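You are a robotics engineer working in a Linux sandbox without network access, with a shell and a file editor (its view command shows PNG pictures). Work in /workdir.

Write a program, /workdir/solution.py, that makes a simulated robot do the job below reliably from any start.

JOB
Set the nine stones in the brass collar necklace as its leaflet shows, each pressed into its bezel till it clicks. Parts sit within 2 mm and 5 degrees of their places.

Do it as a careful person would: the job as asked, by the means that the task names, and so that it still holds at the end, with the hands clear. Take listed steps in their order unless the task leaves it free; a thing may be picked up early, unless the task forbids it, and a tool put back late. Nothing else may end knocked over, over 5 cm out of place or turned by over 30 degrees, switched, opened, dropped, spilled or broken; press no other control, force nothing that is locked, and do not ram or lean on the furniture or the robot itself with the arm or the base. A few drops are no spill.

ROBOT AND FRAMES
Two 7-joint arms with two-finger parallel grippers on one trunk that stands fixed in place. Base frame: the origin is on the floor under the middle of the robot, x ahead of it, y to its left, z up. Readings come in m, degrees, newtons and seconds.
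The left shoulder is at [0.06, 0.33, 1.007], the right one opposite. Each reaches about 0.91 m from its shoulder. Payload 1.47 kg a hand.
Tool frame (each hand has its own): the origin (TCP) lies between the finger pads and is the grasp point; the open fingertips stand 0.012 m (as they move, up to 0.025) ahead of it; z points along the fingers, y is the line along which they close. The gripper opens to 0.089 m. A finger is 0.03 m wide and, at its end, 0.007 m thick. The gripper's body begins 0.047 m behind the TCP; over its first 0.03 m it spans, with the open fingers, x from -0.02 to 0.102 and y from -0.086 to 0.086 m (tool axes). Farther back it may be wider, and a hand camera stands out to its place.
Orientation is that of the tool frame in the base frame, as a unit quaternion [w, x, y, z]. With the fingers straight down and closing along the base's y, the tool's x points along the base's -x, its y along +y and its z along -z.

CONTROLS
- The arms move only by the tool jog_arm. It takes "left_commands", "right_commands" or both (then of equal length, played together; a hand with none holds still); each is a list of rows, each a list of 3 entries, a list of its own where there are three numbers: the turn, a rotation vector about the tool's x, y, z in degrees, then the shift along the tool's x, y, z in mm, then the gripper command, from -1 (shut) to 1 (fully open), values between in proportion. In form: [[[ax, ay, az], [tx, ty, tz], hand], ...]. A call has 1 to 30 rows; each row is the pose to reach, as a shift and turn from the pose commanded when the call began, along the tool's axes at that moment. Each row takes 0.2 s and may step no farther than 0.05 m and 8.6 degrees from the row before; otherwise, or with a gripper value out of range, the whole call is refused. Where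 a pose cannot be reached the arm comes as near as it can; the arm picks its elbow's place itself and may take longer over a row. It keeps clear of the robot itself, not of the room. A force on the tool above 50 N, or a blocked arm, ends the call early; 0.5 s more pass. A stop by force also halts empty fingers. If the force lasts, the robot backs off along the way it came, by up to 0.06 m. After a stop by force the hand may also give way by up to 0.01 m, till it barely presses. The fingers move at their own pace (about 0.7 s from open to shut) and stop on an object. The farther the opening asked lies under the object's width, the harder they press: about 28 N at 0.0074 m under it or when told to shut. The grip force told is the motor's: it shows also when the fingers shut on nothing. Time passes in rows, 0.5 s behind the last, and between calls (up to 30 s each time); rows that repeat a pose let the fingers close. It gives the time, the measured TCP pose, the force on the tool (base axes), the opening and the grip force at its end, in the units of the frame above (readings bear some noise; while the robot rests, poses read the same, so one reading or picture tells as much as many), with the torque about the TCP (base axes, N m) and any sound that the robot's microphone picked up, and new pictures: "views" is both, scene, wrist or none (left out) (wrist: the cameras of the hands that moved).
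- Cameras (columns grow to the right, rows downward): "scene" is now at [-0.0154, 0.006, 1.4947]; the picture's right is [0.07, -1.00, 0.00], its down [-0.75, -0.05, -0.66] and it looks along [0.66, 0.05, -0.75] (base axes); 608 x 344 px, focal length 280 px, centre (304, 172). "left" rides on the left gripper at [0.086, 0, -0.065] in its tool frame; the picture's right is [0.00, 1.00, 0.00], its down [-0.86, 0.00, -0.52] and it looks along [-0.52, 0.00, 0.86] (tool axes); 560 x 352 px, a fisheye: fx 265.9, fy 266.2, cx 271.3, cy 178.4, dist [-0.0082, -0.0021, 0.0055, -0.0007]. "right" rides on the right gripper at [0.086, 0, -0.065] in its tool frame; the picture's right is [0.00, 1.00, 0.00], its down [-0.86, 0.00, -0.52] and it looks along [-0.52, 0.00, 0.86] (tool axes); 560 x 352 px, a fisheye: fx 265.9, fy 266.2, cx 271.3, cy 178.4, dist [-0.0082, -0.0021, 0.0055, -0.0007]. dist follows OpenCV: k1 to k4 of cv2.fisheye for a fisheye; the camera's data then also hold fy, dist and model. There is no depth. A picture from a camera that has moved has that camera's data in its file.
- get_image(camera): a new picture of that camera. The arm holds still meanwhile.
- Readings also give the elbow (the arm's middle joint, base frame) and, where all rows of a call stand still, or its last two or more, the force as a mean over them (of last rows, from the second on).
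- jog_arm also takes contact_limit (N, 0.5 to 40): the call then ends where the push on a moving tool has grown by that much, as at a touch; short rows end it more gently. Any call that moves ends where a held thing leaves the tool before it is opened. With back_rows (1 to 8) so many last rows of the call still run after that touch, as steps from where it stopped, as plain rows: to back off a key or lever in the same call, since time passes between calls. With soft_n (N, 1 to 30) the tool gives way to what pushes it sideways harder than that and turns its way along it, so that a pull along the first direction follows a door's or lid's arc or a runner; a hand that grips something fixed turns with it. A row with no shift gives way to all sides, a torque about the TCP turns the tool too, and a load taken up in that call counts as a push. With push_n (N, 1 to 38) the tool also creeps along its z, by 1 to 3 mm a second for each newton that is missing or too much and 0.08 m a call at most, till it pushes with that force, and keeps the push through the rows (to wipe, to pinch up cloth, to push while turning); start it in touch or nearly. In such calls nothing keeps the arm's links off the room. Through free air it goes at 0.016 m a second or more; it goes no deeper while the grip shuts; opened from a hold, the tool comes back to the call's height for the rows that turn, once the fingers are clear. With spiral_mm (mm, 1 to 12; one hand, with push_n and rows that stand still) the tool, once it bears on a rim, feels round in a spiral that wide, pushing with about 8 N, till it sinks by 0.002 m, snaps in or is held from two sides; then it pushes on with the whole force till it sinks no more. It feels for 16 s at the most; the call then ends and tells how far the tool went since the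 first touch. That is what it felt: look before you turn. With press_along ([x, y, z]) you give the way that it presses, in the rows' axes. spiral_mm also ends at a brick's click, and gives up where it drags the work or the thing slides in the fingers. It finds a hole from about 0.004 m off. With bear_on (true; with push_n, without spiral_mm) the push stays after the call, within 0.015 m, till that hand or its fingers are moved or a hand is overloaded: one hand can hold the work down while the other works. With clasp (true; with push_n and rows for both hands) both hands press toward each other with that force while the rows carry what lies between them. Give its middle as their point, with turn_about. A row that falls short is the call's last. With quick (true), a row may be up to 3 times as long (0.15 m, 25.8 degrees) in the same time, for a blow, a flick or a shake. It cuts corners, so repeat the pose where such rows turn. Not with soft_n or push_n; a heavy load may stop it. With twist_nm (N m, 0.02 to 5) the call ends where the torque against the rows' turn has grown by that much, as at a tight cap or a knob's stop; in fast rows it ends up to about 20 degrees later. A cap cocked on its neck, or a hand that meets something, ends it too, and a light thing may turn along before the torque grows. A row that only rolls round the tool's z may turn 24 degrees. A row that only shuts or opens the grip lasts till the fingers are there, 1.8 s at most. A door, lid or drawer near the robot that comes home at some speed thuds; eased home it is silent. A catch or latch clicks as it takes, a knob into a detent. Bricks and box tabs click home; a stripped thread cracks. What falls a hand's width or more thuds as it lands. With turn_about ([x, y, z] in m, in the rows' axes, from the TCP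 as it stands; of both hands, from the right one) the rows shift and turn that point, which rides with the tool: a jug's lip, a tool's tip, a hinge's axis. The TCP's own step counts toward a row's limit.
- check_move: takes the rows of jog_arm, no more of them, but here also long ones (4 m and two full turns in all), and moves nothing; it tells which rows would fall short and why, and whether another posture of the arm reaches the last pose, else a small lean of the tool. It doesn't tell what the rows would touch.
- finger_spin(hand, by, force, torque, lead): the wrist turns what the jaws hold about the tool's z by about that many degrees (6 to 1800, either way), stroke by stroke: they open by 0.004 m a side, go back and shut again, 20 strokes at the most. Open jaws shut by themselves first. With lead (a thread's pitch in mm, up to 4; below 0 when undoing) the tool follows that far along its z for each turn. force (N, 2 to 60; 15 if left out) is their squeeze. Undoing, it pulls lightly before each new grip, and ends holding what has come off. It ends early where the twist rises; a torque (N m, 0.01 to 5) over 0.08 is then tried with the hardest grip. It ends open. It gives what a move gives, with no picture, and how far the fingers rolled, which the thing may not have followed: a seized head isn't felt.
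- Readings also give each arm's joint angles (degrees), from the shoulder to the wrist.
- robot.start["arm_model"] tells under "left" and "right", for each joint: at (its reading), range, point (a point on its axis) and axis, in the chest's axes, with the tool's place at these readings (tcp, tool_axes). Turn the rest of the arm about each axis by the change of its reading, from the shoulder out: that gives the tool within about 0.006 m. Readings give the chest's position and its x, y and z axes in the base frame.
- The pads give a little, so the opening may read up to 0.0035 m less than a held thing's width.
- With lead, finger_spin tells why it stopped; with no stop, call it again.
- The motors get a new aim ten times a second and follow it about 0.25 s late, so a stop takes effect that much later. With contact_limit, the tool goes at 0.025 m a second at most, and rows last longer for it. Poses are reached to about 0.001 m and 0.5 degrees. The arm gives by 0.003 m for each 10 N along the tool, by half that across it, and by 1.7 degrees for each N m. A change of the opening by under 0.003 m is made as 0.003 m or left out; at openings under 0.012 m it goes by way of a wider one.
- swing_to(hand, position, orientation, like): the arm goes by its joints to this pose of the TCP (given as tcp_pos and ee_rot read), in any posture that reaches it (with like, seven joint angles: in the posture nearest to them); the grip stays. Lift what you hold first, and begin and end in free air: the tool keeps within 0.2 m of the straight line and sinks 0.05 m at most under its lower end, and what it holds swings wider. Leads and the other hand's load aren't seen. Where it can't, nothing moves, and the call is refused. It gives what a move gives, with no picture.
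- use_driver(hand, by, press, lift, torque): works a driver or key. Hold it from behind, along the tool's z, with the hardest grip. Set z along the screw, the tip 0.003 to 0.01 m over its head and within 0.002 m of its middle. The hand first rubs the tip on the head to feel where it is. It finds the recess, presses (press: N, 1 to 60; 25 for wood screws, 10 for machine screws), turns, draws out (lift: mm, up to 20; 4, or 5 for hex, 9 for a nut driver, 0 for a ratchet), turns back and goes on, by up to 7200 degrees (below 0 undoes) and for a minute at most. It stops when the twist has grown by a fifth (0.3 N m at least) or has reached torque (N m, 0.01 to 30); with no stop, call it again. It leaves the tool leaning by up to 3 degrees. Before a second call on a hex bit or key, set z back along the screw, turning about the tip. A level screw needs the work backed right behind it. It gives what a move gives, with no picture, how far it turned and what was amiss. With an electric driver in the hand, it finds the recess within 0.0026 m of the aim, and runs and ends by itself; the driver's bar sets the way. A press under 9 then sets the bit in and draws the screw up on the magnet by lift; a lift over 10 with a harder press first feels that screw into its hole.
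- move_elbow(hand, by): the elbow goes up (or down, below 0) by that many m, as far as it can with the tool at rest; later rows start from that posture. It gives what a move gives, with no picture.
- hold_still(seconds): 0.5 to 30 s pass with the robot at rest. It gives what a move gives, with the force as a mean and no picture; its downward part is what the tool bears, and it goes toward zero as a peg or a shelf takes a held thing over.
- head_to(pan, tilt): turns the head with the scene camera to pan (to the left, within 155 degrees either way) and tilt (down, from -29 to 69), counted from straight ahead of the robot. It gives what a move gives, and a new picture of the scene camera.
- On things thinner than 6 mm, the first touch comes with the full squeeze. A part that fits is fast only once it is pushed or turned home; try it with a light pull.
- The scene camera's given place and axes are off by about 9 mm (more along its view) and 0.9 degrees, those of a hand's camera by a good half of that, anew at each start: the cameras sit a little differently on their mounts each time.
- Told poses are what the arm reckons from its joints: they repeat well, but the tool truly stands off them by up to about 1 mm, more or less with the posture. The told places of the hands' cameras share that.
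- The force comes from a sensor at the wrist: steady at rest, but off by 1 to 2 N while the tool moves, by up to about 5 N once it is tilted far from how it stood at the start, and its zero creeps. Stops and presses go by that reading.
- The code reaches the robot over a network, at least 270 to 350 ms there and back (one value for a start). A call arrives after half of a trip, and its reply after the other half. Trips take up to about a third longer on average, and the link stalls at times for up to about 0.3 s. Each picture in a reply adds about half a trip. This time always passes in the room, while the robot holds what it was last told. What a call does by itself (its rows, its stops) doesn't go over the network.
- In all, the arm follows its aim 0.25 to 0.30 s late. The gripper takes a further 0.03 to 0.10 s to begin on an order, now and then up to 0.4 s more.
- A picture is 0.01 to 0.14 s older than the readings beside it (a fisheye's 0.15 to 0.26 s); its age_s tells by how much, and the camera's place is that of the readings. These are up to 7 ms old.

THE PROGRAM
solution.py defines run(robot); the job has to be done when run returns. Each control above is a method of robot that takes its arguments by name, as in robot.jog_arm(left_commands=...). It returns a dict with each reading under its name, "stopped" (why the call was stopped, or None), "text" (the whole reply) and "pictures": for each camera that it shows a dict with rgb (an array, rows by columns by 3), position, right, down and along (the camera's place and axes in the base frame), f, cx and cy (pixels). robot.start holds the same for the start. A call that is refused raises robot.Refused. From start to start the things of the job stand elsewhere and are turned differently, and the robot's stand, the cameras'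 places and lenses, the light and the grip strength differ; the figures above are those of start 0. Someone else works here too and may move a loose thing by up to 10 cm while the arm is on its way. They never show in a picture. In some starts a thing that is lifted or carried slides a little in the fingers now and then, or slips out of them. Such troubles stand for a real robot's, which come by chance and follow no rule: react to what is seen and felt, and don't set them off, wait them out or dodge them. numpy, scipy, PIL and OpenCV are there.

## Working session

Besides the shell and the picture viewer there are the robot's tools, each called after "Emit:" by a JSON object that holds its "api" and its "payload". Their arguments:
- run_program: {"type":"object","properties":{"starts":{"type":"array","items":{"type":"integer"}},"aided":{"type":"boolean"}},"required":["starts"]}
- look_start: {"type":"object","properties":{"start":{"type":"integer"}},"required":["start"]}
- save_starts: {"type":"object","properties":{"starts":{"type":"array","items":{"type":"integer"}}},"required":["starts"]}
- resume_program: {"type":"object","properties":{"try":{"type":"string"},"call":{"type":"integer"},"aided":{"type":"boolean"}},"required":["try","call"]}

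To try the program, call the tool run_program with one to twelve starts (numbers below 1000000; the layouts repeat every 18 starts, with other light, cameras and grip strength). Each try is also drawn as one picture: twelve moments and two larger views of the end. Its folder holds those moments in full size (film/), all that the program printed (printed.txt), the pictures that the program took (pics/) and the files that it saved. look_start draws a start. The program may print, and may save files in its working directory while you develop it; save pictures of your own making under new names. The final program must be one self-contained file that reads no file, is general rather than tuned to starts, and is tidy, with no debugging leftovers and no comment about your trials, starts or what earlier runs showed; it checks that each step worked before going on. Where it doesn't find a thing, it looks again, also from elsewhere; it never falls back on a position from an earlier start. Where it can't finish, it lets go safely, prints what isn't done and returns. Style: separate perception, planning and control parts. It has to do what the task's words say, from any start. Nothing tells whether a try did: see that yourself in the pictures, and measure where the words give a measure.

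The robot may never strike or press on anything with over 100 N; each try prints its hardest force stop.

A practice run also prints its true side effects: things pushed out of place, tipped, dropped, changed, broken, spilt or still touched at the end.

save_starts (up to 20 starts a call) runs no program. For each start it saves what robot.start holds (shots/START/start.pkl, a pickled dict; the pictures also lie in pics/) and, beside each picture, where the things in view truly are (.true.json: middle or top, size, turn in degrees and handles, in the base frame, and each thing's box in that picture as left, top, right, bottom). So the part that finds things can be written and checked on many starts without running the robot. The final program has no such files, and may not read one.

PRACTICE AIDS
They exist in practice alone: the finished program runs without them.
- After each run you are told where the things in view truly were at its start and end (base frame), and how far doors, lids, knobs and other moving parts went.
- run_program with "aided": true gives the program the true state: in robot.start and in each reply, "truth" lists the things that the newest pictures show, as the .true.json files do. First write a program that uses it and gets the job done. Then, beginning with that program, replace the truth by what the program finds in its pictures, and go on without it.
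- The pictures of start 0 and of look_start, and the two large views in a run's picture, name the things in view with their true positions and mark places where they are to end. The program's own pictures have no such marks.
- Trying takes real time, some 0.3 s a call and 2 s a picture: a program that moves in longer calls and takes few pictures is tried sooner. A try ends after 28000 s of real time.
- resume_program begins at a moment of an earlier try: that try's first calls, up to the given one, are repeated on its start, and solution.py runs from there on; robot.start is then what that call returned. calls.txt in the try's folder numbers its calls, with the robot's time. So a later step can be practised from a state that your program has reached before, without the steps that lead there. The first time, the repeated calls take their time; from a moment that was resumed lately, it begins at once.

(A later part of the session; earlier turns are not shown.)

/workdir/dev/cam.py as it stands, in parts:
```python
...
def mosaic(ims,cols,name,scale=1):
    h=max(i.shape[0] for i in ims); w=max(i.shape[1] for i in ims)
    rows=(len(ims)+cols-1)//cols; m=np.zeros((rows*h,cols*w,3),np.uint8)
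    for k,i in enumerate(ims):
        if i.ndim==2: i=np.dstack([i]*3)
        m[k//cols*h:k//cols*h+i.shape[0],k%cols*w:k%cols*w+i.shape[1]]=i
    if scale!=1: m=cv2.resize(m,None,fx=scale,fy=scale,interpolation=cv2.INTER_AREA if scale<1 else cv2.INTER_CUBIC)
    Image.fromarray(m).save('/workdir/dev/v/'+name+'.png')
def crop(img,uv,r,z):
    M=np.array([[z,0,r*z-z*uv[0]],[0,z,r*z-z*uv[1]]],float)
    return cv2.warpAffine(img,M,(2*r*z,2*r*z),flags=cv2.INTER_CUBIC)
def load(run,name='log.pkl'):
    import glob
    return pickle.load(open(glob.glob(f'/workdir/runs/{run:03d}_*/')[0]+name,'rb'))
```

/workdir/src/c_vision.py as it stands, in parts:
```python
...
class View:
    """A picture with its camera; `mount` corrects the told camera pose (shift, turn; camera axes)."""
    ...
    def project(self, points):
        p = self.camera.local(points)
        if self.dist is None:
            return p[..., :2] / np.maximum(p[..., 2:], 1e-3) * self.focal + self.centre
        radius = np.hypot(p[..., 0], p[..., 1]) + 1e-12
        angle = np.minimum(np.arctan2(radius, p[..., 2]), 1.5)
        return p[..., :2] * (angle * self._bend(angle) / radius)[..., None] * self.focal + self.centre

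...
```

```bash
cd /workdir && cat src/c_vision.py src/e_plan.py
```

```text
# ======================================================================================
# Perception
# ======================================================================================

class View:
    """A picture with its camera; `mount` corrects the told camera pose (shift, turn; camera axes)."""

    def __init__(self, picture, mount=np.zeros(6)):
        u, _, vt = np.linalg.svd(np.array([picture["right"], picture["down"], picture["along"]], float).T)
        self.told = Pose(np.array(picture["position"], float), u @ vt)
        self.rgb = np.asarray(picture["rgb"]).astype(np.float32)
        self.focal = np.array([picture["f"], picture.get("fy", picture["f"])], float)
        self.centre = np.array([picture["cx"], picture["cy"]], float)
        self.dist = picture["dist"] if picture.get("model") == "fisheye" else None
        self.remount(mount)

    def remount(self, mount):
        self.camera = self.told.times(Pose(mount[:3], rot_vec(mount[3:6])))

    def _bend(self, angle):
        k, a2 = self.dist, angle * angle
        return 1 + a2 * (k[0] + a2 * (k[1] + a2 * (k[2] + a2 * k[3])))

    def project(self, points):
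        p = self.camera.local(points)
        if self.dist is None:
            return p[..., :2] / np.maximum(p[..., 2:], 1e-3) * self.focal + self.centre
        radius = np.hypot(p[..., 0], p[..., 1]) + 1e-12
        angle = np.minimum(np.arctan2(radius, p[..., 2]), 1.5)
        return p[..., :2] * (angle * self._bend(angle) / radius)[..., None] * self.focal + self.centre

    def rays(self, pixels):
        m = (np.asarray(pixels, float) - self.centre) / self.focal
        if self.dist is None:
            return unit(np.concatenate([m, np.ones_like(m[..., :1])], -1)) @ self.camera.axes.T
        bent = np.linalg.norm(m, axis=-1, keepdims=True) + 1e-12
        angle = bent
        for _ in range(5):
            angle = bent / self._bend(angle)
        return np.concatenate([m / bent * np.sin(angle), np.cos(angle)], -1) @ self.camera.axes.T

    def on_level(self, pixels, z):
        rays = self.rays(pixels)
        return self.camera.origin + rays * ((z - self.camera.origin[2]) / rays[..., 2:])

    def shows(self, pixels, margin=3):
        height, width = self.rgb.shape[:2]
        inside = np.all((pixels > margin) & (pixels < np.array([width, height]) - 1 - margin), -1)
        if self.dist is not None:
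            inside &= np.linalg.norm(pixels - [width / 2, height / 2], axis=-1) < 0.49 * width - margin
        return inside

    def sample(self, pixels, image=None):
        image = self.rgb if image is None else image
        flat = np.asarray(pixels, np.float32)
        return cv2.remap(image, flat[..., 0], flat[..., 1], cv2.INTER_CUBIC, borderMode=cv2.BORDER_REPLICATE)


PROFILE_STEP = 0.25     # pixels between samples across an edge


def profiles(view, pixels, normals, reach):
    """Colours along each normal, and the offsets (pixels) at which they were taken."""
    offsets = np.arange(-reach, reach + 0.01, PROFILE_STEP)
    return view.sample(pixels[:, None] + normals[:, None] * offsets[:, None]), offsets


def peaks(strength, offsets):
    """Offset and height of the highest point of each row, to a fraction of a sample."""
    index = strength[:, 1:-1].argmax(1) + 1
    before, top, after = (strength[np.arange(len(index)), index + k] for k in (-1, 0, 1))
    fraction = np.clip(0.5 * (before - after) / np.minimum(before - 2 * top + after, -1e-6), -1, 1)
    return offsets[index] + fraction * PROFILE_STEP, top, index


def robust_fit(misfit, steps, prior_mean, prior_sigma, scale, rounds=3):
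    """Gauss-Newton with Cauchy weights on misfit(x) (pixels), from x = 0; gives x and its covariance."""
    x = np.zeros(len(steps))
    base = misfit(x)
    slope = np.stack([(misfit(np.eye(len(x))[i] * step) - base) / step for i, step in enumerate(steps)], 1)
    stiffness = np.diag(1 / np.asarray(prior_sigma, float) ** 2)
    for _ in range(rounds + 2):
        weight = 1 / (1 + ((base + slope @ x) / scale) ** 2) / scale ** 2
        normal = slope.T @ (slope * weight[:, None]) + stiffness
        x = np.linalg.solve(normal, stiffness @ prior_mean - slope.T @ (weight * base))
    return x, np.linalg.inv(normal)


# ---------------------------------------------------------------------------- the collar

OUTLINE, OUTLINE_NORMALS = plate_outline()


def yellowness(rgb):
    return (0.5 * (rgb[..., 0] + rgb[..., 1]) - rgb[..., 2]) / (rgb.mean(-1) + 15)


def level_grid(x_range, y_range, cell, z):
    x, y = np.meshgrid(np.arange(*x_range, cell), np.arange(*y_range, cell))
    return np.dstack([x, y, np.full_like(x, z)])


def search_collar(view, plate_z):
    """Rough pose of the collar anywhere on the table, by its brass arc on the dark pad."""
    cell, half = 3 * MM, 162 * MM
    grid = level_grid((0.1, 1.1), (-0.65, 0.65), cell, plate_z)
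    pixels = view.project(grid)
    brass = np.clip((yellowness(view.sample(pixels)) - 0.1) / 0.4, 0, 1)
    evidence = ((brass - 0.4) * view.shows(pixels)).astype(np.float32)
    patch = level_grid((-half, half + cell / 2), (-half, half + cell / 2), cell, 0.0)
    best = (-np.inf, None)
    for yaw in np.arange(0.0, 360.0, 4.0):
        local = patch @ rot_z(yaw) + np.append(BLOCK_CENTRE, 0)
        angle = np.degrees(np.arctan2(local[..., 0], -local[..., 1]))
        depth = plate_half_width(angle) - abs(np.hypot(local[..., 0], local[..., 1]) - ARC_RADIUS)
        plate = (depth > 0) & (abs(angle) < ARC_END)
        pad = np.all(abs(local[..., :2] - BLOCK_CENTRE) < BLOCK_HALF - 4 * MM, -1) & ~plate
        template = (plate / plate.sum() - pad / pad.sum()).astype(np.float32)
        _, score, _, (column, row) = cv2.minMaxLoc(cv2.matchTemplate(evidence, template, cv2.TM_CCORR))
        if score > best[0]:
            middle = grid[row + len(patch) // 2, column + len(patch) // 2]
            best = (score, Pose(middle - rot_z(yaw) @ np.append(BLOCK_CENTRE, 0), rot_z(yaw)))
    return best[1] if best[0] > 0.2 else None


def plate_edges(view, collar, reach):
    """Where the picture has brass-to-pad edges near the outline: model points, pixels, normals."""
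    points = OUTLINE.copy()
    facing = ((collar.local(view.camera.origin) - points) * OUTLINE_NORMALS).sum(1) > 0
    points[facing, 2] -= PLATE_THICKNESS
    pixels = view.project(collar.place(points))
    along = unit(view.project(collar.place(points + np.cross(UP, OUTLINE_NORMALS) * 1e-4)) - pixels)
    normals = along[:, ::-1] * [-1, 1]
    colours, offsets = profiles(view, pixels, normals, reach + 2)
    brass = colours @ np.array([0.75, 0.25, -0.8], np.float32)
    fall = -ndimage.gaussian_filter1d(brass, 2.5, axis=1, order=1)
    offset, height, index = peaks(fall[:, 8:-8], offsets[8:-8])
    rows = np.arange(len(index))
    inner, outer = yellowness(colours[rows, index]), yellowness(colours[rows, index + 16])
    good = view.shows(pixels) & (height > 1.5) & (inner > 0.2) & (outer < 0.6 * inner) & (outer < 0.3)
    return points[good], (pixels + normals * offset[:, None])[good], normals[good]


def edge_misfit(view, pose, edges, bias):
    points, pixels, normals = edges
    return ((view.project(pose.place(points)) - pixels) * normals).sum(1) + bias


def fit_collar(view, guess, reaches=(6, 3, 2), slack=1.0):
    """The collar's pose in one picture, and how many outline points agree with it.

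    Height and tilt may leave those of the guess by `slack` times what the arm's readings can be off.
    """
    sigma = np.array([0.02, 0.02, 0.5 * MM * slack, 0.002 * slack, 0.002 * slack, 0.2, 0.3])
    total, agreeing = np.zeros(7), 0
    for reach in reaches:
        pose = guess.nudged(total)
        edges = plate_edges(view, pose, reach)
        if len(edges[0]) < 20:
            return guess, 0
        step, _ = robust_fit(lambda x: edge_misfit(view, guess.nudged(total + x), edges, total[6] + x[6]),
                             [1e-5] * 3 + [1e-4] * 3 + [0.1], -total, sigma, max(0.3, reach / 5))
        total += step
        agreeing = int((abs(edge_misfit(view, guess.nudged(total), edges, total[6])) < 0.6).sum())
    return guess.nudged(total), agreeing


def calibrate(views, collar):
    """The camera's mount and the collar's pose from views of the resting collar, and the worst misfit."""
    count = len(views)
    poses = [fit_collar(view, collar, (20, 12, 6, 3), slack=10)[0] for view in views]
    seen = [view.camera.inverse().times(pose) for view, pose in zip(views, poses)]
    mean_yaw = heading(sum(pose.axes[:, 0] for pose in poses))
    level = Pose(np.append(np.median([pose.origin[:2] for pose in poses], 0), collar.origin[2]), rot_z(mean_yaw))
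    edges = [plate_edges(view, pose, 2) for view, pose in zip(views, poses)]
    if min(len(found[0]) for found in edges) < 40:
        return np.zeros(6), collar, np.inf

    def misfit(x):
        parts = []
        for i, view in enumerate(views):
            view.remount(x[:6])
            parts.append(edge_misfit(view, level.nudged(x[6:12] + x[13 + 6 * i:19 + 6 * i]), edges[i], x[12]))
        return np.concatenate(parts)

    pose_steps = [1e-5] * 3 + [1e-4] * 3
    sigma = [4 * MM] * 3 + [0.008] * 3 + [0.02, 0.02, 0.5 * MM, 1e-3, 1e-3, 0.1, 0.3] \
        + ([0.25 * MM] * 3 + [0.0012] * 3) * count
    total = np.zeros(len(sigma))
    for scale in (4.0, 1.0, 0.3, 0.3):
        total += robust_fit(lambda x: misfit(total + x), pose_steps * 2 + [0.1] + pose_steps * count,
                            -total, sigma, scale)[0]
    misfit(total)
    collar = level.nudged(total[6:12])
    worst = max(np.linalg.norm(view.camera.times(pose).origin - collar.origin) for view, pose in zip(views, seen))
    return total[:6], Pose(collar.origin, rot_z(collar.yaw)), worst


# ======================================================================================
# Planning
# ======================================================================================

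DOWN = np.diag([-1.0, 1.0, -1.0])
TIP = 25 * MM                   # nearly shut fingertips ahead of the TCP
FULL_OPENING = 88.8 * MM
FINGER_HALF = 15 * MM
CAMERA_PLACE = np.array([0.086, 0.0, -0.065])
CAMERA_ALONG = np.array([-0.518, 0.0, 0.856])
SHOULDER = {"left": np.array([0.06, 0.33, 1.007]), "right": np.array([0.06, -0.33, 1.007])}
HANDED = {"left": 1, "right": -1}
UPPER_ARM, FOREARM, WRIST_OFFSET, HAND_LENGTH = 0.2977, 0.3512, 0.076, 0.247
FOREARM_CRANK = np.radians(12.8)
LONGEST_STRETCH, EASY_STRETCH, SHORTEST_STRETCH = 0.640, 0.615, 0.20


@dataclass
class Stance:
    """A pose of the hand with its closing line level. A positive lean lifts the camera's side."""
    tip: np.ndarray
    yaw: float
    lean: float = 0.0

    @property
    def axes(self):
        return rot_z(self.yaw) @ rot_y(self.lean) @ DOWN

    @property
    def tool(self):
        axes = self.axes
        return Pose(self.tip - TIP * axes[:, 2], axes)

    def shifted(self, shift):
        return Stance(self.tip + shift, self.yaw, self.lean)

    def at_least(self, z):
        return self.shifted(max(z - self.tip[2], 0.0) * UP)

    def toward(self, other, part):
        return Stance(self.tip + part * (other.tip - self.tip), self.yaw + part * (other.yaw - self.yaw),
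                      self.lean + part * (other.lean - self.lean))


def stance_of(tool):
    yaw = heading(tool.axes[:, 1]) - 90.0
    along = rot_z(-yaw) @ tool.axes[:, 2]
    return Stance(tool.place([0, 0, TIP]), yaw, np.degrees(np.arctan2(-along[0], -along[2])))


def looking_at(target, distance, yaw, lean):
    axes = Stance(target, yaw, lean).axes
    return Stance(target - axes @ (CAMERA_ALONG * distance + CAMERA_PLACE - [0, 0, TIP]), yaw, lean)


# ---------------------------------------------------------------------------- reach

def posture(side, stance):
    """With the elbow up: the shoulder-to-wrist distance, the wrist's bend and the last joint's angle."""
    tool = stance.tool
    x, _, z = tool.axes.T
    flange = tool.origin - HAND_LENGTH * z - SHOULDER[side]
    forearm = unit(flange)
    for _ in range(8):
        outward = unit(forearm - (forearm @ z) * z)
        wrist = flange - WRIST_OFFSET * outward
        stretch = np.linalg.norm(wrist)
        cosine = (FOREARM ** 2 + stretch ** 2 - UPPER_ARM ** 2) / (2 * FOREARM * stretch)
        slope = np.arcsin(wrist[2] / stretch) - np.arccos(np.clip(cosine, -1, 1)) - FOREARM_CRANK
        forearm = unit(forearm + np.append(unit(wrist[:2]) * np.cos(slope), np.sin(slope)))
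    roll = np.degrees(np.arctan2(np.cross(x, outward) @ z, x @ outward))
    return stretch, np.degrees(np.arccos(forearm @ z)), HANDED[side] * roll


def strain(side, stance):
    """0 for an easy stance, more near the arm's limits, infinite beyond them."""
    stretch, bend, roll = posture(side, stance)
    if not SHORTEST_STRETCH < stretch < LONGEST_STRETCH or bend < 22 or abs(roll) > 160:
        return np.inf
    return (max(stretch - EASY_STRETCH, 0) / 0.02) ** 2 + (max(abs(roll) - 120, 0) / 40) ** 2 \
        + (max(35 - bend, 0) / 13) ** 2


# ---------------------------------------------------------------------------- clearance

def hand_boxes(opening):
    """Low and high corners of boxes, in the tool frame, that hold the hand."""
    gap = opening / 2 / MM
    tip = np.sqrt(55 ** 2 - (gap - 8.9) ** 2) - 30
    boxes = [[(-38, -62, -160), (38, 62, -47)], [(-62, -20, -125), (-38, 20, -75)],
             [(38, -20, -120), (104, 20, -50)], [(-50, -50, -300), (50, 50, -160)]]
    for width, thickness, low, high in ((15, 7, -25, 0), (12, 13, -45, -11), (16, 28, -60, -42), (16, 48, -95, -55)):
        boxes.append([(-width, gap, tip + low), (width, gap + thickness, tip + high)])
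        boxes.append([(-width, -gap - thickness, tip + low), (width, -gap, tip + high)])
    return np.array(boxes, float) * MM


def box_corners(boxes):
    choice = np.array([[i, j, k] for i in (0, 1) for j in (0, 1) for k in (0, 1)])
    return boxes[:, choice, np.arange(3)]


def distance_to(boxes, points):
    outside = np.maximum(np.maximum(boxes[:, 0] - points[:, None], points[:, None] - boxes[:, 1]), 0)
    return np.sqrt((outside ** 2).sum(-1).min(-1))


def clearance(stance, opening, obstacles):
    """The least distance (45 mm at most) between the hand and the obstacle points; 0 where one is in it."""
    points = stance.tool.local(obstacles)
    points = points[(abs(points[:, :2]).max(1) < 0.15) & (points[:, 2] < 0.07)]
    return distance_to(hand_boxes(opening), points).min(initial=45 * MM)


def lowest_point(stance, opening):
    return stance.tool.place(box_corners(hand_boxes(opening)))[..., 2].min()


def leaflet_points(leaflet):
    """Points on the leaflet's face; its frame lies in the middle of its foot, x pointing away."""
    y, z = np.meshgrid(np.linspace(-0.52, 0.52, 31) * LEAFLET_WIDTH, np.linspace(0, LEAFLET_HEIGHT, 19))
    return leaflet.place(np.c_[z.ravel() * np.tan(np.radians(LEAFLET_LEAN)), y.ravel(), z.ravel()])


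# ---------------------------------------------------------------------------- routes

def between(start, end, step=0.04, turn=8.0):
    """Stances from after `start` to `end`, none farther from the last than one row may go."""
    angle = np.hypot(end.yaw - start.yaw, end.lean - start.lean)
    count = int(max(1, np.ceil(np.linalg.norm(end.tip - start.tip) / step), np.ceil(angle / turn)))
    return [start.toward(end, k / count) for k in range(1, count + 1)]


def unwound(side, start, roll, goal):
    """The goal with its yaw counted on from the start the way round that the last joint allows."""
    swing = heading(goal.tip - SHOULDER[side]) - heading(start.tip - SHOULDER[side])
    turn = HANDED[side] * (posture(side, goal)[2] - roll) + swing
    return Stance(goal.tip, start.yaw + turn + wrap(goal.yaw - start.yaw - turn), goal.lean)


def route(side, start, goal, travel_z, opening, obstacles):
    """Stances that lead up, across and down; across nearer to the shoulder where it is tight."""
    def high(stance):
        return stance.at_least(travel_z + FINGER_HALF * abs(np.sin(np.radians(stance.lean))))

    def drawn_in(stance, by):
        offset = (stance.tip - SHOULDER[side]) * [1, 1, 0]
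        by = np.clip(np.linalg.norm(offset) - 0.42, 0, by)
        return stance.shifted(-unit(offset) * by + UP * by * 0.2)

    first, last = high(start), high(goal)
    best = (-np.inf, None)
    for by in (0.0, 0.04, 0.08, 0.13, 0.2):
        corners = [first, drawn_in(first, by), drawn_in(last, by), last] if by else [first, last]
        across = [s for a, b in zip(corners, corners[1:]) for s in between(a, b)]
        room = [min(clearance(s, opening, obstacles) - 0.012, LONGEST_STRETCH - posture(side, s)[0])
                for s in [first] + across]
        score = min(room) - min(room[0], room[-1], 0.0)
        if score > best[0]:
            best = (score, across)
        if score > -1 * MM:
            break
    rise = between(start, first, 0.025) if first.tip[2] > start.tip[2] + MM else []
    sink = between(last, goal, 0.025) if last.tip[2] > goal.tip[2] else []
    return rise + ([first] if rise else []) + best[1] + ([last] if sink else []) + sink


# ---------------------------------------------------------------------------- where to look from

def parking(side):
    return Stance(np.array([0.36, 0.47 * HANDED[side], 0.97]), 75.0 * HANDED[side])


def best_stances(side, make, yaws, leans, obstacles, opening=FULL_OPENING, price=lambda yaw, lean: 0.0):
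    """Of the stances make(yaw, lean), the set that is easiest to reach and clear of the obstacles."""
    best = (np.inf, None)
    for lean in leans:
        for yaw in yaws:
            stances = make(yaw, lean)
            cost = price(yaw, lean)
            for stance in stances:
                cost += strain(side, stance) if cost < best[0] else 0
            if cost < best[0]:
                room = min(clearance(stance, opening, obstacles) for stance in stances)
                cost += np.inf if room < 8 * MM else (max(0.02 - room, 0) / 0.01) ** 2
                best = min(best, (cost, stances), key=lambda option: option[0])
    return best[1]


def view_near(side, target, distance, yaw, lean, obstacles):
    """A stance that looks at the target, as nearly from the way asked as can be."""
    def make(y, l):
        aim = looking_at(target, distance, y, l)
        offset = (aim.tip - SHOULDER[side]) * [1, 1, 0]
        excess = np.clip(posture(side, aim)[0] - EASY_STRETCH, 0, 0.12)
        return [aim.shifted(-unit(offset) * excess)]

    found = best_stances(side, make, yaw + np.array([0, 15, -15, 30, -30, 50, -50, 75, -75]),
                         lean + np.array([0, -10, 10]), obstacles,
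                         price=lambda y, l: ((y - yaw) / 30) ** 2 + ((l - lean) / 12) ** 2)
    return found[0] if found else None


def sees(stance, place, opening, radius=22 * MM):
    """Whether a ball at this place lies well inside the picture and clear of the fingers."""
    ray = stance.tool.local(place) - CAMERA_PLACE
    depth, sideways, downward = ray @ CAMERA_ALONG, ray[1], ray @ np.cross(CAMERA_ALONG, [0, 1, 0])
    if abs(np.degrees(np.arctan2(downward, np.hypot(depth, sideways)))) > 24 or abs(sideways) > depth:
        return False
    parts = np.linspace(0.3, 1.0, 12)
    return bool(np.all(distance_to(hand_boxes(opening)[4:], CAMERA_PLACE + parts[:, None] * ray) > parts * radius))


def stone_views(side, place, yaw_now, obstacles):
    """Three stances, turned alike, that see a stone from well different sides."""
    shifts = np.array([(x, y, 0) for x in (-45, -15, 20, 55) for y in (-95, -55, 0, 55, 95)]) * MM
    turns = sorted(product(np.arange(0.0, 360.0, 24.0), (0.0, -12.0, 12.0)),
                   key=lambda turn: abs(wrap(turn[0] - yaw_now)) + 5 * abs(turn[1]))
    best = (0.0, None)
    for yaw, lean in turns:
        options = [Stance(place + rot_z(yaw) @ shift + UP * (34 + 0.4 * abs(lean)) * MM, yaw, lean) for shift in shifts]
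        options = [s for s in options if sees(s, place, FULL_OPENING) and strain(side, s) < 1.3
                   and clearance(s, FULL_OPENING, obstacles) > 10 * MM]
        rays = [unit(s.tool.place(CAMERA_PLACE) - place) for s in options]
        for trio in combinations(range(len(options)), 3):
            spread = abs(np.linalg.det([rays[i] for i in trio]))
            if spread > best[0]:
                best = (spread, [options[i] for i in trio])
        if best[0] > 0.55:
            break
    return best[1] and sorted(best[1], key=lambda s: s.tip @ s.axes[:, 1])
```

```bash
cd /workdir && cat src/g_control.py dev/collect.py dev/sol.py dev/cam.py dev/m4.py
```

```text
# ======================================================================================
# Control
# ======================================================================================

class Trouble(Exception):
    """A step did not work; the job looks again and goes on from what it sees."""


class Arm:
    """One arm with its gripper and its camera."""

    def __init__(self, robot, side):
        self.robot, self.side = robot, side
        self.reply = robot.start
        self.aim = self.tool                # the pose that the arm is told to hold
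        self.grip = 1.0
        self.mount = np.zeros(6)
        self.clicks = 0

    def read(self, name):
        return np.array(self.reply[f"{self.side}_{name}"], float)

    @property
    def tool(self):
        w, x, y, z = self.read("ee_rot")
        return Pose(self.read("tcp_pos"), Rotation.from_quat([x, y, z, w]).as_matrix())

    @property
    def stance(self):
        return stance_of(self.tool)

    @property
    def opening(self):
        return float(self.read("opening"))

    def jog(self, poses, **options):
        """One call through these tool poses; says whether it was stopped."""
        rows = [[Rotation.from_matrix(self.aim.axes.T @ pose.axes).as_rotvec(degrees=True).tolist(),
                 (self.aim.local(pose.origin) / MM).tolist(), self.grip] for pose in poses]
        self.reply = self.robot.jog_arm(**{f"{self.side}_commands": rows}, **options)
        self.clicks += any(line.startswith("heard") and ("snap" in line or "click" in line)
                           for line in self.reply["text"].splitlines())
        stopped = bool(self.reply["stopped"])
        self.aim = self.tool if stopped else poses[-1]
        TRACE.append((self.side, self.aim, self.tool, self.read("joint angles"), self.read("elbow"), len(poses), self.reply["text"]))
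        return stopped

    def follow(self, stances):
        poses = [stance.tool for stance in stances + stances[-1:]]
        for first in range(0, len(poses), 20):
            if self.jog(poses[first:first + 20]):
                raise Trouble(f"the {self.side} arm {self.reply['stopped']}")
        if np.linalg.norm(self.tool.origin - self.aim.origin) > 4 * MM:
            self.aim = self.tool
            raise Trouble(f"the {self.side} arm fell short")

    def travel(self, goal, travel_z, obstacles):
        start = stance_of(self.aim)
        goal = unwound(self.side, start, self.read("joint angles")[6], goal)
        self.follow(route(self.side, start, goal, travel_z, self.opening, obstacles))

    def set_opening(self, opening):
        self.grip = float(np.clip(2 * opening / FULL_OPENING - 1, -1, 1))
        self.jog([self.aim] * 3)

    def look(self):
        picture = self.robot.get_image(camera=self.side)["pictures"][self.side]
        SHOTS.append(dict(pic=picture, side=self.side, tag=TAG[0], tool=(self.tool.origin, self.tool.axes), opening=self.opening, mount=self.mount.copy()))
        return View(picture, self.mount)


TRACE, SHOTS, TAG = [], [], [None]
import pickle
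def run(robot):
    arms={s:Arm(robot,s) for s in HANDED}; NONE=np.zeros((0,3)); truth={}
    def note(r):
        for t in r.get('truth') or []:
            if 'stone' in t['name'] and 'board' not in t['name']: truth[(t['name'],tuple(t['centre']))]=t
            else: truth[t['name']]=t
    note(robot.start)
    for s,a in arms.items(): a.travel(parking(s),0.97,NONE)
    r=robot.head_to(pan=0,tilt=50); note(r); scene=r['pictures']['scene']
    collar=search_collar(View(scene),0.772); mid=collar.place(np.append(BLOCK_CENTRE,0))
    L=truth.get('necklace leaflet'); 
    lp=Pose(np.array(L['centre'][:2]+[0.74]),rot_z(L['yaw']+90)) if L else Pose(np.array([mid[0]+0.23,mid[1],0.74]),np.eye(3)); print('leaflet',L and L['centre'])
    obs=leaflet_points(lp.shifted(lp.axes[:,0]*-0.101))
    orig=robot.get_image; TR=[]
    class R2:
        def __getattr__(s,n): return getattr(robot,n)
        def get_image(s,camera): r=orig(camera=camera); note(r); TR.append(r.get('truth')); return r
    for a in arms.values(): a.robot=R2()
    cal={}
    for s,a in arms.items():
        sg=HANDED[s]; az=heading(mid-SHOULDER[s]); views=[]
        try:
            TAG[0]='over'
            for off,yaw,lean in (((0.0,0.31),70,20),((0.04,0.22),40,15),((0.1,0.06),5,-5)):
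                st=view_near(s,mid+[off[0],off[1]*sg,-0.03],0.36,yaw*sg,lean,obs); a.travel(st,0.85,obs); a.look()
            TAG[0]='cal'
            for rel,lean in ((40,-10),(100,20),(160,-10),(210,25),(260,0)):
                st=view_near(s,mid,0.215,az+rel*sg,lean,obs)
                if st is None: print('no view',rel); continue
                a.travel(st,0.83,obs); views.append(a.look())
            c=search_collar(views[-1],0.772)
            a.mount,c,worst=calibrate(views,c); cal[s]=a.mount
            print(s,(a.mount[:3]/MM).round(2),np.degrees(a.mount[3:]).round(2),(c.origin/MM).round(2),round(c.yaw,2),'worst',round(worst/MM,2))
            for k,t in list(truth.items()):
                if isinstance(k,tuple) and (t['centre'][1]-mid[1])*sg>0:
                    TAG[0]=t; sv=stone_views(s,np.array(t['centre']),a.stance.yaw,obs)
                    if sv is None: print('no views',k); continue
                    for st in sv: a.travel(st,0.79,obs); a.look()
        except Trouble as e: print('TROUBLE',e,TAG[0])
        a.travel(parking(s),0.85,obs)
    for x,t in zip(SHOTS,TR): x['truth']=t
    pickle.dump(dict(shots=SHOTS,cal=cal,scene=scene,truth=truth,trace=[(s,a.origin,a.axes,t.origin,t.axes,j,e,n,x) for s,a,t,j,e,n,x in TRACE]),open('log.pkl','wb'))
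import glob
exec(''.join(open(f).read() for f in sorted(glob.glob('/workdir/src/[a-f]*.py'))), globals())
from cam import mosaic, crop, load
import pickle
np.set_printoptions(precision=2,suppress=True,linewidth=170)
import numpy as np, cv2, pickle
from PIL import Image
from scipy.spatial.transform import Rotation as Rot
def q2m(q): return Rot.from_quat([q[1], q[2], q[3], q[0]]).as_matrix()
class Cam:
    def __init__(s, pic, corr=None):
        s.pic=pic; s.rgb=pic['rgb']; s.p=np.array(pic['position'],float)
        M=np.array([pic['right'],pic['down'],pic['along']],float).T
        u,_,vt=np.linalg.svd(M); s.R=u@vt
        if corr is not None:
            s.p=s.p+s.R@corr[:3]; s.R=s.R@Rot.from_rotvec(corr[3:6]).as_matrix()
        s.f=np.array([pic['f'],pic.get('fy',pic['f'])]); s.c=np.array([pic['cx'],pic['cy']]); s.k=pic.get('dist')
    def proj(s,P):
        X=(np.asarray(P)-s.p)@s.R
        if s.k is None: return X[...,:2]/X[...,2:]*s.f+s.c
        r=np.hypot(X[...,0],X[...,1])+1e-12; t=np.arctan2(r,X[...,2]); t2=t*t; k=s.k
        d=t*(1+t2*(k[0]+t2*(k[1]+t2*(k[2]+t2*k[3]))))
        return X[...,:2]*(d/r)[...,None]*s.f+s.c
    def ray(s,uv):
        m=(np.asarray(uv,float)-s.c)/s.f
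        if s.k is None: X=np.concatenate([m,np.ones(m.shape[:-1]+(1,))],-1); X/=np.linalg.norm(X,axis=-1,keepdims=True)
        else:
            d=np.hypot(m[...,0],m[...,1])+1e-12; t=d.copy(); k=s.k
            for _ in range(6):
                t2=t*t; t=d/(1+t2*(k[0]+t2*(k[1]+t2*(k[2]+t2*k[3]))))
            X=np.concatenate([m*(np.sin(t)/d)[...,None],np.cos(t)[...,None]],-1)
        return X@s.R.T
    def plane(s,uv,z):
        r=s.ray(uv); return s.p+r*((z-s.p[2])/r[...,2])[...,None]
    def sample(s,P,img=None):
        uv=s.proj(P).astype(np.float32)
        return cv2.remap(s.rgb if img is None else img,uv[...,0],uv[...,1],cv2.INTER_CUBIC)
def mosaic(ims,cols,name,scale=1):
    h=max(i.shape[0] for i in ims); w=max(i.shape[1] for i in ims)
    rows=(len(ims)+cols-1)//cols; m=np.zeros((rows*h,cols*w,3),np.uint8)
    for k,i in enumerate(ims):
        if i.ndim==2: i=np.dstack([i]*3)
        m[k//cols*h:k//cols*h+i.shape[0],k%cols*w:k%cols*w+i.shape[1]]=i
    if scale!=1: m=cv2.resize(m,None,fx=scale,fy=scale,interpolation=cv2.INTER_AREA if scale<1 else cv2.INTER_CUBIC)
    Image.fromarray(m).save('/workdir/dev/v/'+name+'.png')
def crop(img,uv,r,z):
    M=np.array([[z,0,r*z-z*uv[0]],[0,z,r*z-z*uv[1]]],float)
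    return cv2.warpAffine(img,M,(2*r*z,2*r*z),flags=cv2.INTER_CUBIC)
def load(run,name='log.pkl'):
    import glob
    return pickle.load(open(glob.glob(f'/workdir/runs/{run:03d}_*/')[0]+name,'rb'))
from cam import *
from scipy.optimize import least_squares
from scipy import ndimage as ndi
import m2
np.set_printoptions(precision=2,suppress=True,linewidth=160)
rz=m2.rz
# stone shapes from the close views of run 4
x=np.load('m2.npy'); corr=x[:6]; corr=np.r_[corr[:3]/1000,np.radians(corr[3:])]
L=load(4)
S={'purple':([559,250],-25,13.5,19),'red':([509,188],99,9,9),'white':([477,254],0,11,11),'green':([473,166],140,9,13.5)}
def body(name,a,b,ch,prof):
    if name=='red': o=np.array([[sx*p,sy*q] for sx in(1,-1) for sy in (1,-1) for p,q in ((a,a-ch),(a-ch,a))])
    else: t=np.radians(np.arange(0,360,5)); o=np.c_[a*np.cos(t),b*np.sin(t)]
    return np.vstack([np.c_[o*s,np.full(len(o),z)] for z,s in prof])/1000
def profile(q):
    bev,s0,zw,s1,s2,s3,s4=q
    return [(0,s0),(bev,1),(zw,1),(11.5,s1),(13,s2),(14.2,s3),(15,s4)]
def silhouette(cam,V,n=64):
    uv=cam.proj(V); k=cv2.convexHull(uv.astype(np.float32),returnPoints=False)[:,0]; k=np.r_[k,k[0]]
    d=np.diff(uv[k],axis=0); l=np.linalg.norm(d,axis=1); s=np.r_[0,l.cumsum()]; t=(np.arange(n)+.5)/n*s[-1]
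    i=np.searchsorted(s,t)-1; f=(t-s[i])/l[i]
    nn=np.c_[d[i,1],-d[i,0]]/l[i,None]; p=uv[k[i]]+d[i]*f[:,None]
    if ((p-p.mean(0))*nn).sum()<0: nn=-nn
    return k[i],k[i+1],f,p,nn
for name,(c,yaw,a,b) in S.items():
    cams=[Cam(r['pic'],corr) for r in L if r['tag']==name]
    x=np.r_[c,746,yaw,a,b,2.,.8,.95,9,.9,.75,.5,.2,np.zeros(15)]
    def V(x,j): return body(name,x[4],x[5] if name!='white' else x[4],x[6],profile(x[7:14]))@rz(x[3]).T+(x[:3]+x[14+3*j:17+3*j])/1000
    for w,free in ((6,range(4)),(4,range(4)),(3,range(29)),(2,range(29)),(2,range(29)),(2,range(29))):
        M=[]
        for j,cam in enumerate(cams):
            k0,k1,f,p,n=silhouette(cam,V(x,j)); s=np.arange(-w,w+.01,.25); q=p[:,None]+n[:,None]*s[:,None]
            lab=cv2.cvtColor(cam.rgb.astype(np.float32)/255,cv2.COLOR_RGB2Lab)
            g=np.sqrt(sum(ndi.gaussian_filter1d(ndi.map_coordinates(lab[...,c],[q[...,1],q[...,0]],order=3),2,axis=1,order=1)**2 for c in range(3)))
            k=g[:,1:-1].argmax(1)+1; i=np.arange(len(k)); A,B,C=g[i,k-1],g[i,k],g[i,k+1]; d=np.clip(.5*(A-C)/np.minimum(A-2*B+C,-1e-6),-1,1)
            M.append((k0,k1,f,p+n*(s[k]+d*.25)[:,None],n))
        free=np.array(list(free))
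        def fun(y):
            z=x.copy(); z[free]=y; r=[]
            for j,(k0,k1,f,e,n) in enumerate(M):
                v=V(z,j); r.append(((cams[j].proj(v[k0]*(1-f)[:,None]+v[k1]*f[:,None])-e)*n).sum(1))
            return np.concatenate(r+[z[14:]*1.0,(z[4:14]-x[4:14])*np.r_[.1,.1,.1,.5,3,.1,1,1,1,1],[(z[2]-746)*.3]])
        r=least_squares(fun,x[free],loss='cauchy',f_scale=.3,max_nfev=15); x[free]=r.x
    print(name,x[:14],np.median(abs(r.fun[:320])),x[14:].std())
```

```bash
cd /workdir/dev && cat > t3.py <<'EOF'
from sol import *
import glob
for d in sorted(glob.glob('/workdir/runs/00[78]_*')):
    L=pickle.load(open(d+'/log.pkl','rb'))
    print(d,len(L['shots']),[ (s['side'][0]+(s['tag'][0] if isinstance(s['tag'],str) else 'S')) for s in L['shots']][:60:4])
L=pickle.load(open('/workdir/runs/008_start14/log.pkl','rb'))
print(L['shots'][0]['truth'])
print({k:(v if k!='rgb' else v.shape) for k,v in L['shots'][0]['pic'].items()})
ims=[s['pic']['rgb'] for s in L['shots'] if s['tag']=='over']
mosaic(ims,3,'a')
EOF
python3 t3.py
```

```text
/workdir/runs/007_start0 40 ['lo', 'lc', 'lS', 'lS', 'lS', 'lS', 'ro', 'rc', 'rS', 'rS']
/workdir/runs/007_start14 40 ['lo', 'lc', 'lS', 'lS', 'lS', 'ro', 'rc', 'rS', 'rS', 'rS']
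/workdir/runs/008_start11 43 ['lo', 'lc', 'lS', 'lS', 'lS', 'lS', 'ro', 'rc', 'rS', 'rS', 'rS']
/workdir/runs/008_start12 43 ['lo', 'lc', 'lS', 'lS', 'lS', 'lS', 'ro', 'rc', 'rS', 'rS', 'rS']
/workdir/runs/008_start14 43 ['lo', 'lc', 'lS', 'lS', 'lS', 'lS', 'ro', 'rc', 'rS', 'rS', 'rS']
/workdir/runs/008_start16 43 ['lo', 'lc', 'lS', 'lS', 'lS', 'lS', 'ro', 'rc', 'rS', 'rS', 'rS']
/workdir/runs/008_start17 43 ['lo', 'lc', 'lS', 'lS', 'lS', 'lS', 'ro', 'rc', 'rS', 'rS', 'rS']
/workdir/runs/008_start3 43 ['lo', 'lc', 'lS', 'lS', 'lS', 'lS', 'ro', 'rc', 'rS', 'rS', 'rS']
/workdir/runs/008_start6 43 ['lo', 'lc', 'lS', 'lS', 'lS', 'lS', 'ro', 'rc', 'rS', 'rS', 'rS']
/workdir/runs/008_start9 43 ['lo', 'lc', 'lS', 'lS', 'lS', 'lS', 'ro', 'rc', 'rS', 'rS', 'rS']
[{'name': 'brass collar on its setting block', 'centre': [0.585, 0.123, 0.758], 'size': [0.27, 0.175, 0.036], 'yaw': 160.0, 'tilt': 0, 'foot_top_z': [0.74, 0.776]}, {'name': 'square red stone', 'centre': [0.731, 0.328, 0.747], 'size': [0.018, 0.018, 0.015], 'yaw': -3.0, 'tilt': 160, 'foot_top_z': [0.737, 0.757]}, {'name': 'round white stone', 'centre': [0.709, -0.086, 0.751], 'size': [0.022, 0.022, 0.015], 'yaw': 70.0, 'tilt': 29, 'foot_top_z': [0.739, 0.764]}, {'name': 'oval green stone', 'centre': [0.525, -0.131, 0.747], 'size': [0.018, 0.027, 0.015], 'yaw': -17.0, 'tilt': 159, 'foot_top_z': [0.737, 0.758]}, {'name': 'round pink stone', 'centre': [0.526, 0.408, 0.753], 'size': [0.022, 0.022, 0.015], 'yaw': -28.0, 'tilt': 0, 'foot_top_z': [0.746, 0.761]}, {'name': 'large purple stone', 'centre': [0.521, 0.322, 0.753], 'size': [0.027, 0.038, 0.015], 'yaw': -65.0, 'tilt': 0, 'foot_top_z': [0.746, 0.761]}, {'name': 'round pink stone', 'centre': [0.531, -0.194, 0.747], 'size': [0.022, 0.022, 0.015], 'yaw': 111.0, 'tilt': 0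, 'foot_top_z': [0.74, 0.755]}, {'name': 'oval green stone', 'centre': [0.622, 0.408, 0.753], 'size': [0.018, 0.027, 0.015], 'yaw': 140.0, 'tilt': 0, 'foot_top_z': [0.746, 0.761]}, {'name': 'round white stone', 'centre': [0.639, 0.312, 0.753], 'size': [0.022, 0.022, 0.015], 'yaw': -76.0, 'tilt': 0, 'foot_top_z': [0.746, 0.761]}, {'name': 'square red stone', 'centre': [0.667, -0.123, 0.753], 'size': [0.018, 0.018, 0.015], 'yaw': 83.0, 'tilt': 0, 'foot_top_z': [0.746, 0.761]}, {'name': 'grey stone board', 'centre': [0.6, 0.376, 0.743], 'size': [0.13, 0.21, 0.006], 'yaw': -93.0, 'tilt': 0, 'foot_top_z': [0.74, 0.746]}, {'name': 'crank handle', 'centre': [0.715, 0.629, 0.759], 'size': [0.061, 0.024, 0.038], 'yaw': -90.0, 'tilt': 0, 'foot_top_z': [0.74, 0.778]}, {'name': 'spindle cap', 'centre': [0.785, 0.6, 0.747], 'size': [0.022, 0.022, 0.015], 'yaw': 90.0, 'tilt': 0, 'foot_top_z': [0.74, 0.755]}, {'name': 'empty yellow core', 'centre': [0.785, 0.66, 0.771], 'size': [0.027, 0.027, 0.062], 'yaw': -90.0, 'tilt': 0, 'foot_top_z': [0.74, 0.802]}, {'name': 'thread guide', 'centre': [0.85, 0.66, 0.776], 'size': [0.018, 0.018, 0.072], 'yaw': -90.0, 'tilt': 0, 'foot_top_z': [0.74, 0.812]}, {'name': 'necklace leaflet', 'centre': [0.874, 0.158, 0.873], 'size': [0.42, 0.193, 0.265], 'yaw': -86.0, 'tilt': 0, 'foot_top_z': [0.74, 1.005]}]
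{'position': array([0.56, 0.38, 1.1 ]), 'right': array([-0.94,  0.34, -0.  ]), 'down': array([0.34, 0.92, 0.19]), 'along': array([ 0.07,  0.18, -0.98]), 'f': 265.9, 'cx': 271.3, 'cy': 178.4, 'fy': 266.2, 'dist': array([-0.01, -0.  ,  0.01, -0.  ]), 'model': 'fisheye', 'age_s': 0.251, 'rgb': (352, 560, 3)}
```

View /workdir/dev/v/a.png

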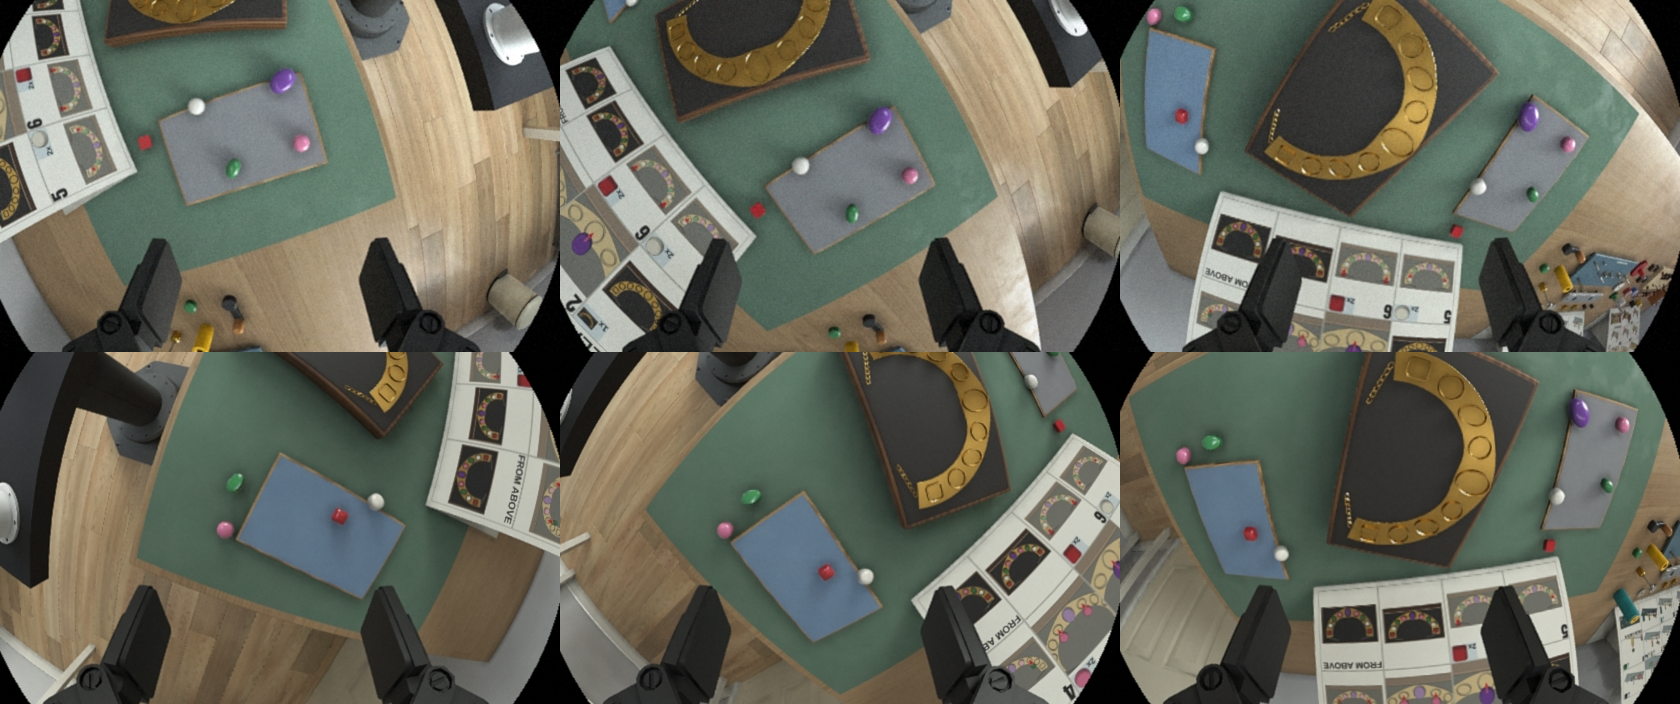

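```bash
cd /workdir/dev && cat > t3.py <<'EOF'
from sol import *
import glob
ims=[]
for d in sorted(glob.glob('/workdir/runs/00[78]_*'))[:10]:
    if '007_start14' in d: continue
    L=pickle.load(open(d+'/log.pkl','rb'))
    ims.append(L['scene']['rgb']); 
    lt=[t for s in L['shots'] for t in (s['truth'] or []) if 'leaflet' in t['name']]
    ct=[t for s in L['shots'] for t in (s['truth'] or []) if 'collar' in t['name']]
    print(d,lt[0] if lt else None, ct[0]['centre'],ct[0]['yaw'])
mosaic(ims,3,'a')
EOF
python3 t3.py
```

```text
/workdir/runs/007_start0 {'name': 'necklace leaflet', 'centre': [0.905, 0.082, 0.873], 'size': [0.42, 0.193, 0.265], 'yaw': -93.0, 'tilt': 0, 'foot_top_z': [0.74, 1.005]} [0.645, 0.011, 0.758] 2.0
/workdir/runs/008_start11 {'name': 'necklace leaflet', 'centre': [0.729, -0.088, 0.873], 'size': [0.42, 0.193, 0.265], 'yaw': -81.0, 'tilt': 0, 'foot_top_z': [0.74, 1.005]} [0.488, -0.03, 0.758] -94.0
/workdir/runs/008_start12 {'name': 'necklace leaflet', 'centre': [0.811, 0.08, 0.873], 'size': [0.42, 0.193, 0.265], 'yaw': -89.0, 'tilt': 0, 'foot_top_z': [0.74, 1.005]} [0.536, 0.07, 0.758] -167.0
/workdir/runs/008_start14 {'name': 'necklace leaflet', 'centre': [0.874, 0.158, 0.873], 'size': [0.42, 0.193, 0.265], 'yaw': -86.0, 'tilt': 0, 'foot_top_z': [0.74, 1.005]} [0.585, 0.123, 0.758] 160.0
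/workdir/runs/008_start16 {'name': 'necklace leaflet', 'centre': [0.768, -0.034, 0.873], 'size': [0.42, 0.193, 0.265], 'yaw': -98.0, 'tilt': 0, 'foot_top_z': [0.74, 1.005]} [0.519, -0.076, 0.758] -96.0
/workdir/runs/008_start17 {'name': 'necklace leaflet', 'centre': [0.92, -0.04, 0.873], 'size': [0.42, 0.193, 0.265], 'yaw': -82.0, 'tilt': 0, 'foot_top_z': [0.74, 1.005]} [0.63, -0.074, 0.758] 1.0
/workdir/runs/008_start3 {'name': 'necklace leaflet', 'centre': [0.775, -0.003, 0.873], 'size': [0.42, 0.193, 0.265], 'yaw': -90.0, 'tilt': 0, 'foot_top_z': [0.74, 1.005]} [0.472, 0.094, 0.758] 25.0
/workdir/runs/008_start6 {'name': 'necklace leaflet', 'centre': [0.877, -0.205, 0.873], 'size': [0.42, 0.193, 0.265], 'yaw': -91.0, 'tilt': 0, 'foot_top_z': [0.74, 1.005]} [0.591, -0.077, 0.758] 65.0
/workdir/runs/008_start9 {'name': 'necklace leaflet', 'centre': [0.88, 0.18, 0.873], 'size': [0.42, 0.193, 0.265], 'yaw': -100.0, 'tilt': 0, 'foot_top_z': [0.74, 1.005]} [0.577, 0.126, 0.758] -88.0
```

View /workdir/dev/v/a.png

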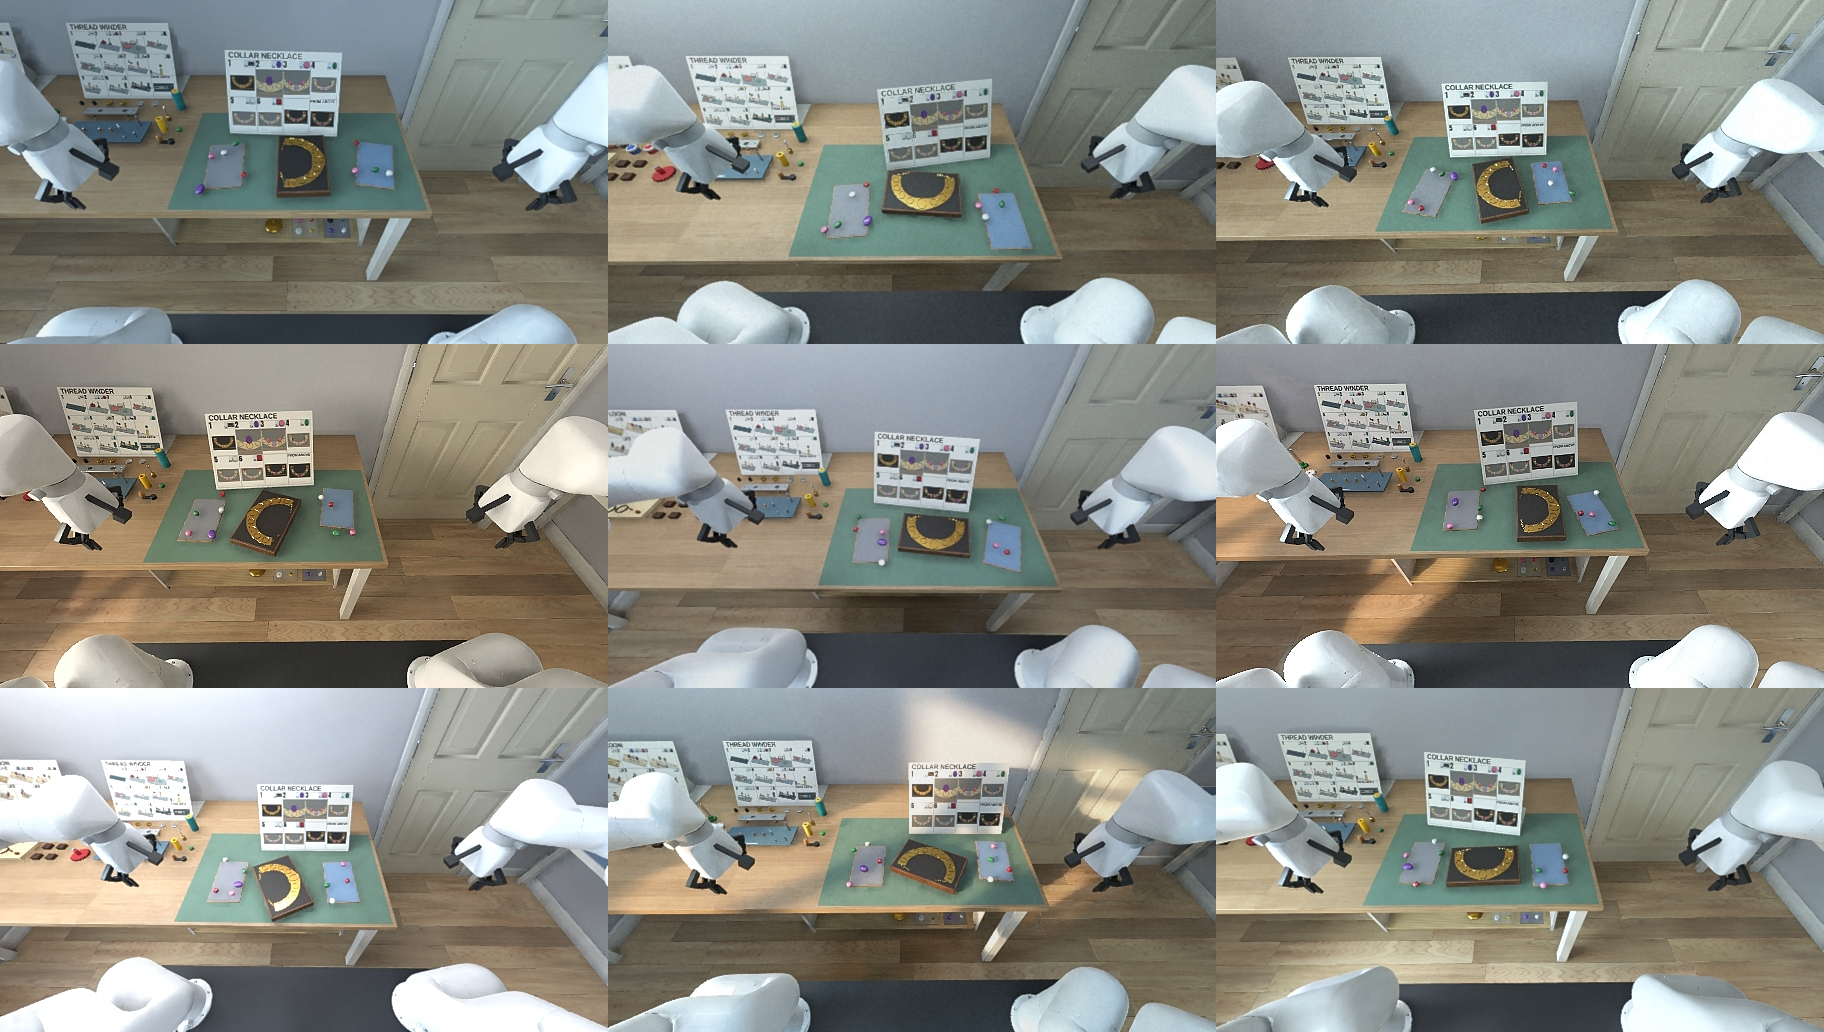

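```bash
cd /workdir/dev && cat > data.py <<'EOF'
import pickle,glob,numpy as np
def sets():
    for d in sorted(glob.glob('/workdir/runs/00[78]_*')):
        if '007_start14' in d: continue
        L=pickle.load(open(d+'/log.pkl','rb')); L['name']=d.split('_')[-1]; yield L
def stones_in(s): return [t for t in s['truth'] or [] if t['name'].endswith('stone')]
def colour_of(t): return t['name'].split()[1]
EOF
cat > t3.py <<'EOF'
from sol import *
from data import *
ims=[]
for L in sets():
    for s in L['shots']:
        if isinstance(s['tag'],dict):
            v=View(s['pic'],L['cal'][s['side']]); c=np.array(s['tag']['centre'])
            ims.append(crop(s['pic']['rgb'],v.project(c),55,1))
mosaic(ims,15,'a'); print(len(ims))
EOF
python3 t3.py
```

```text
240
```

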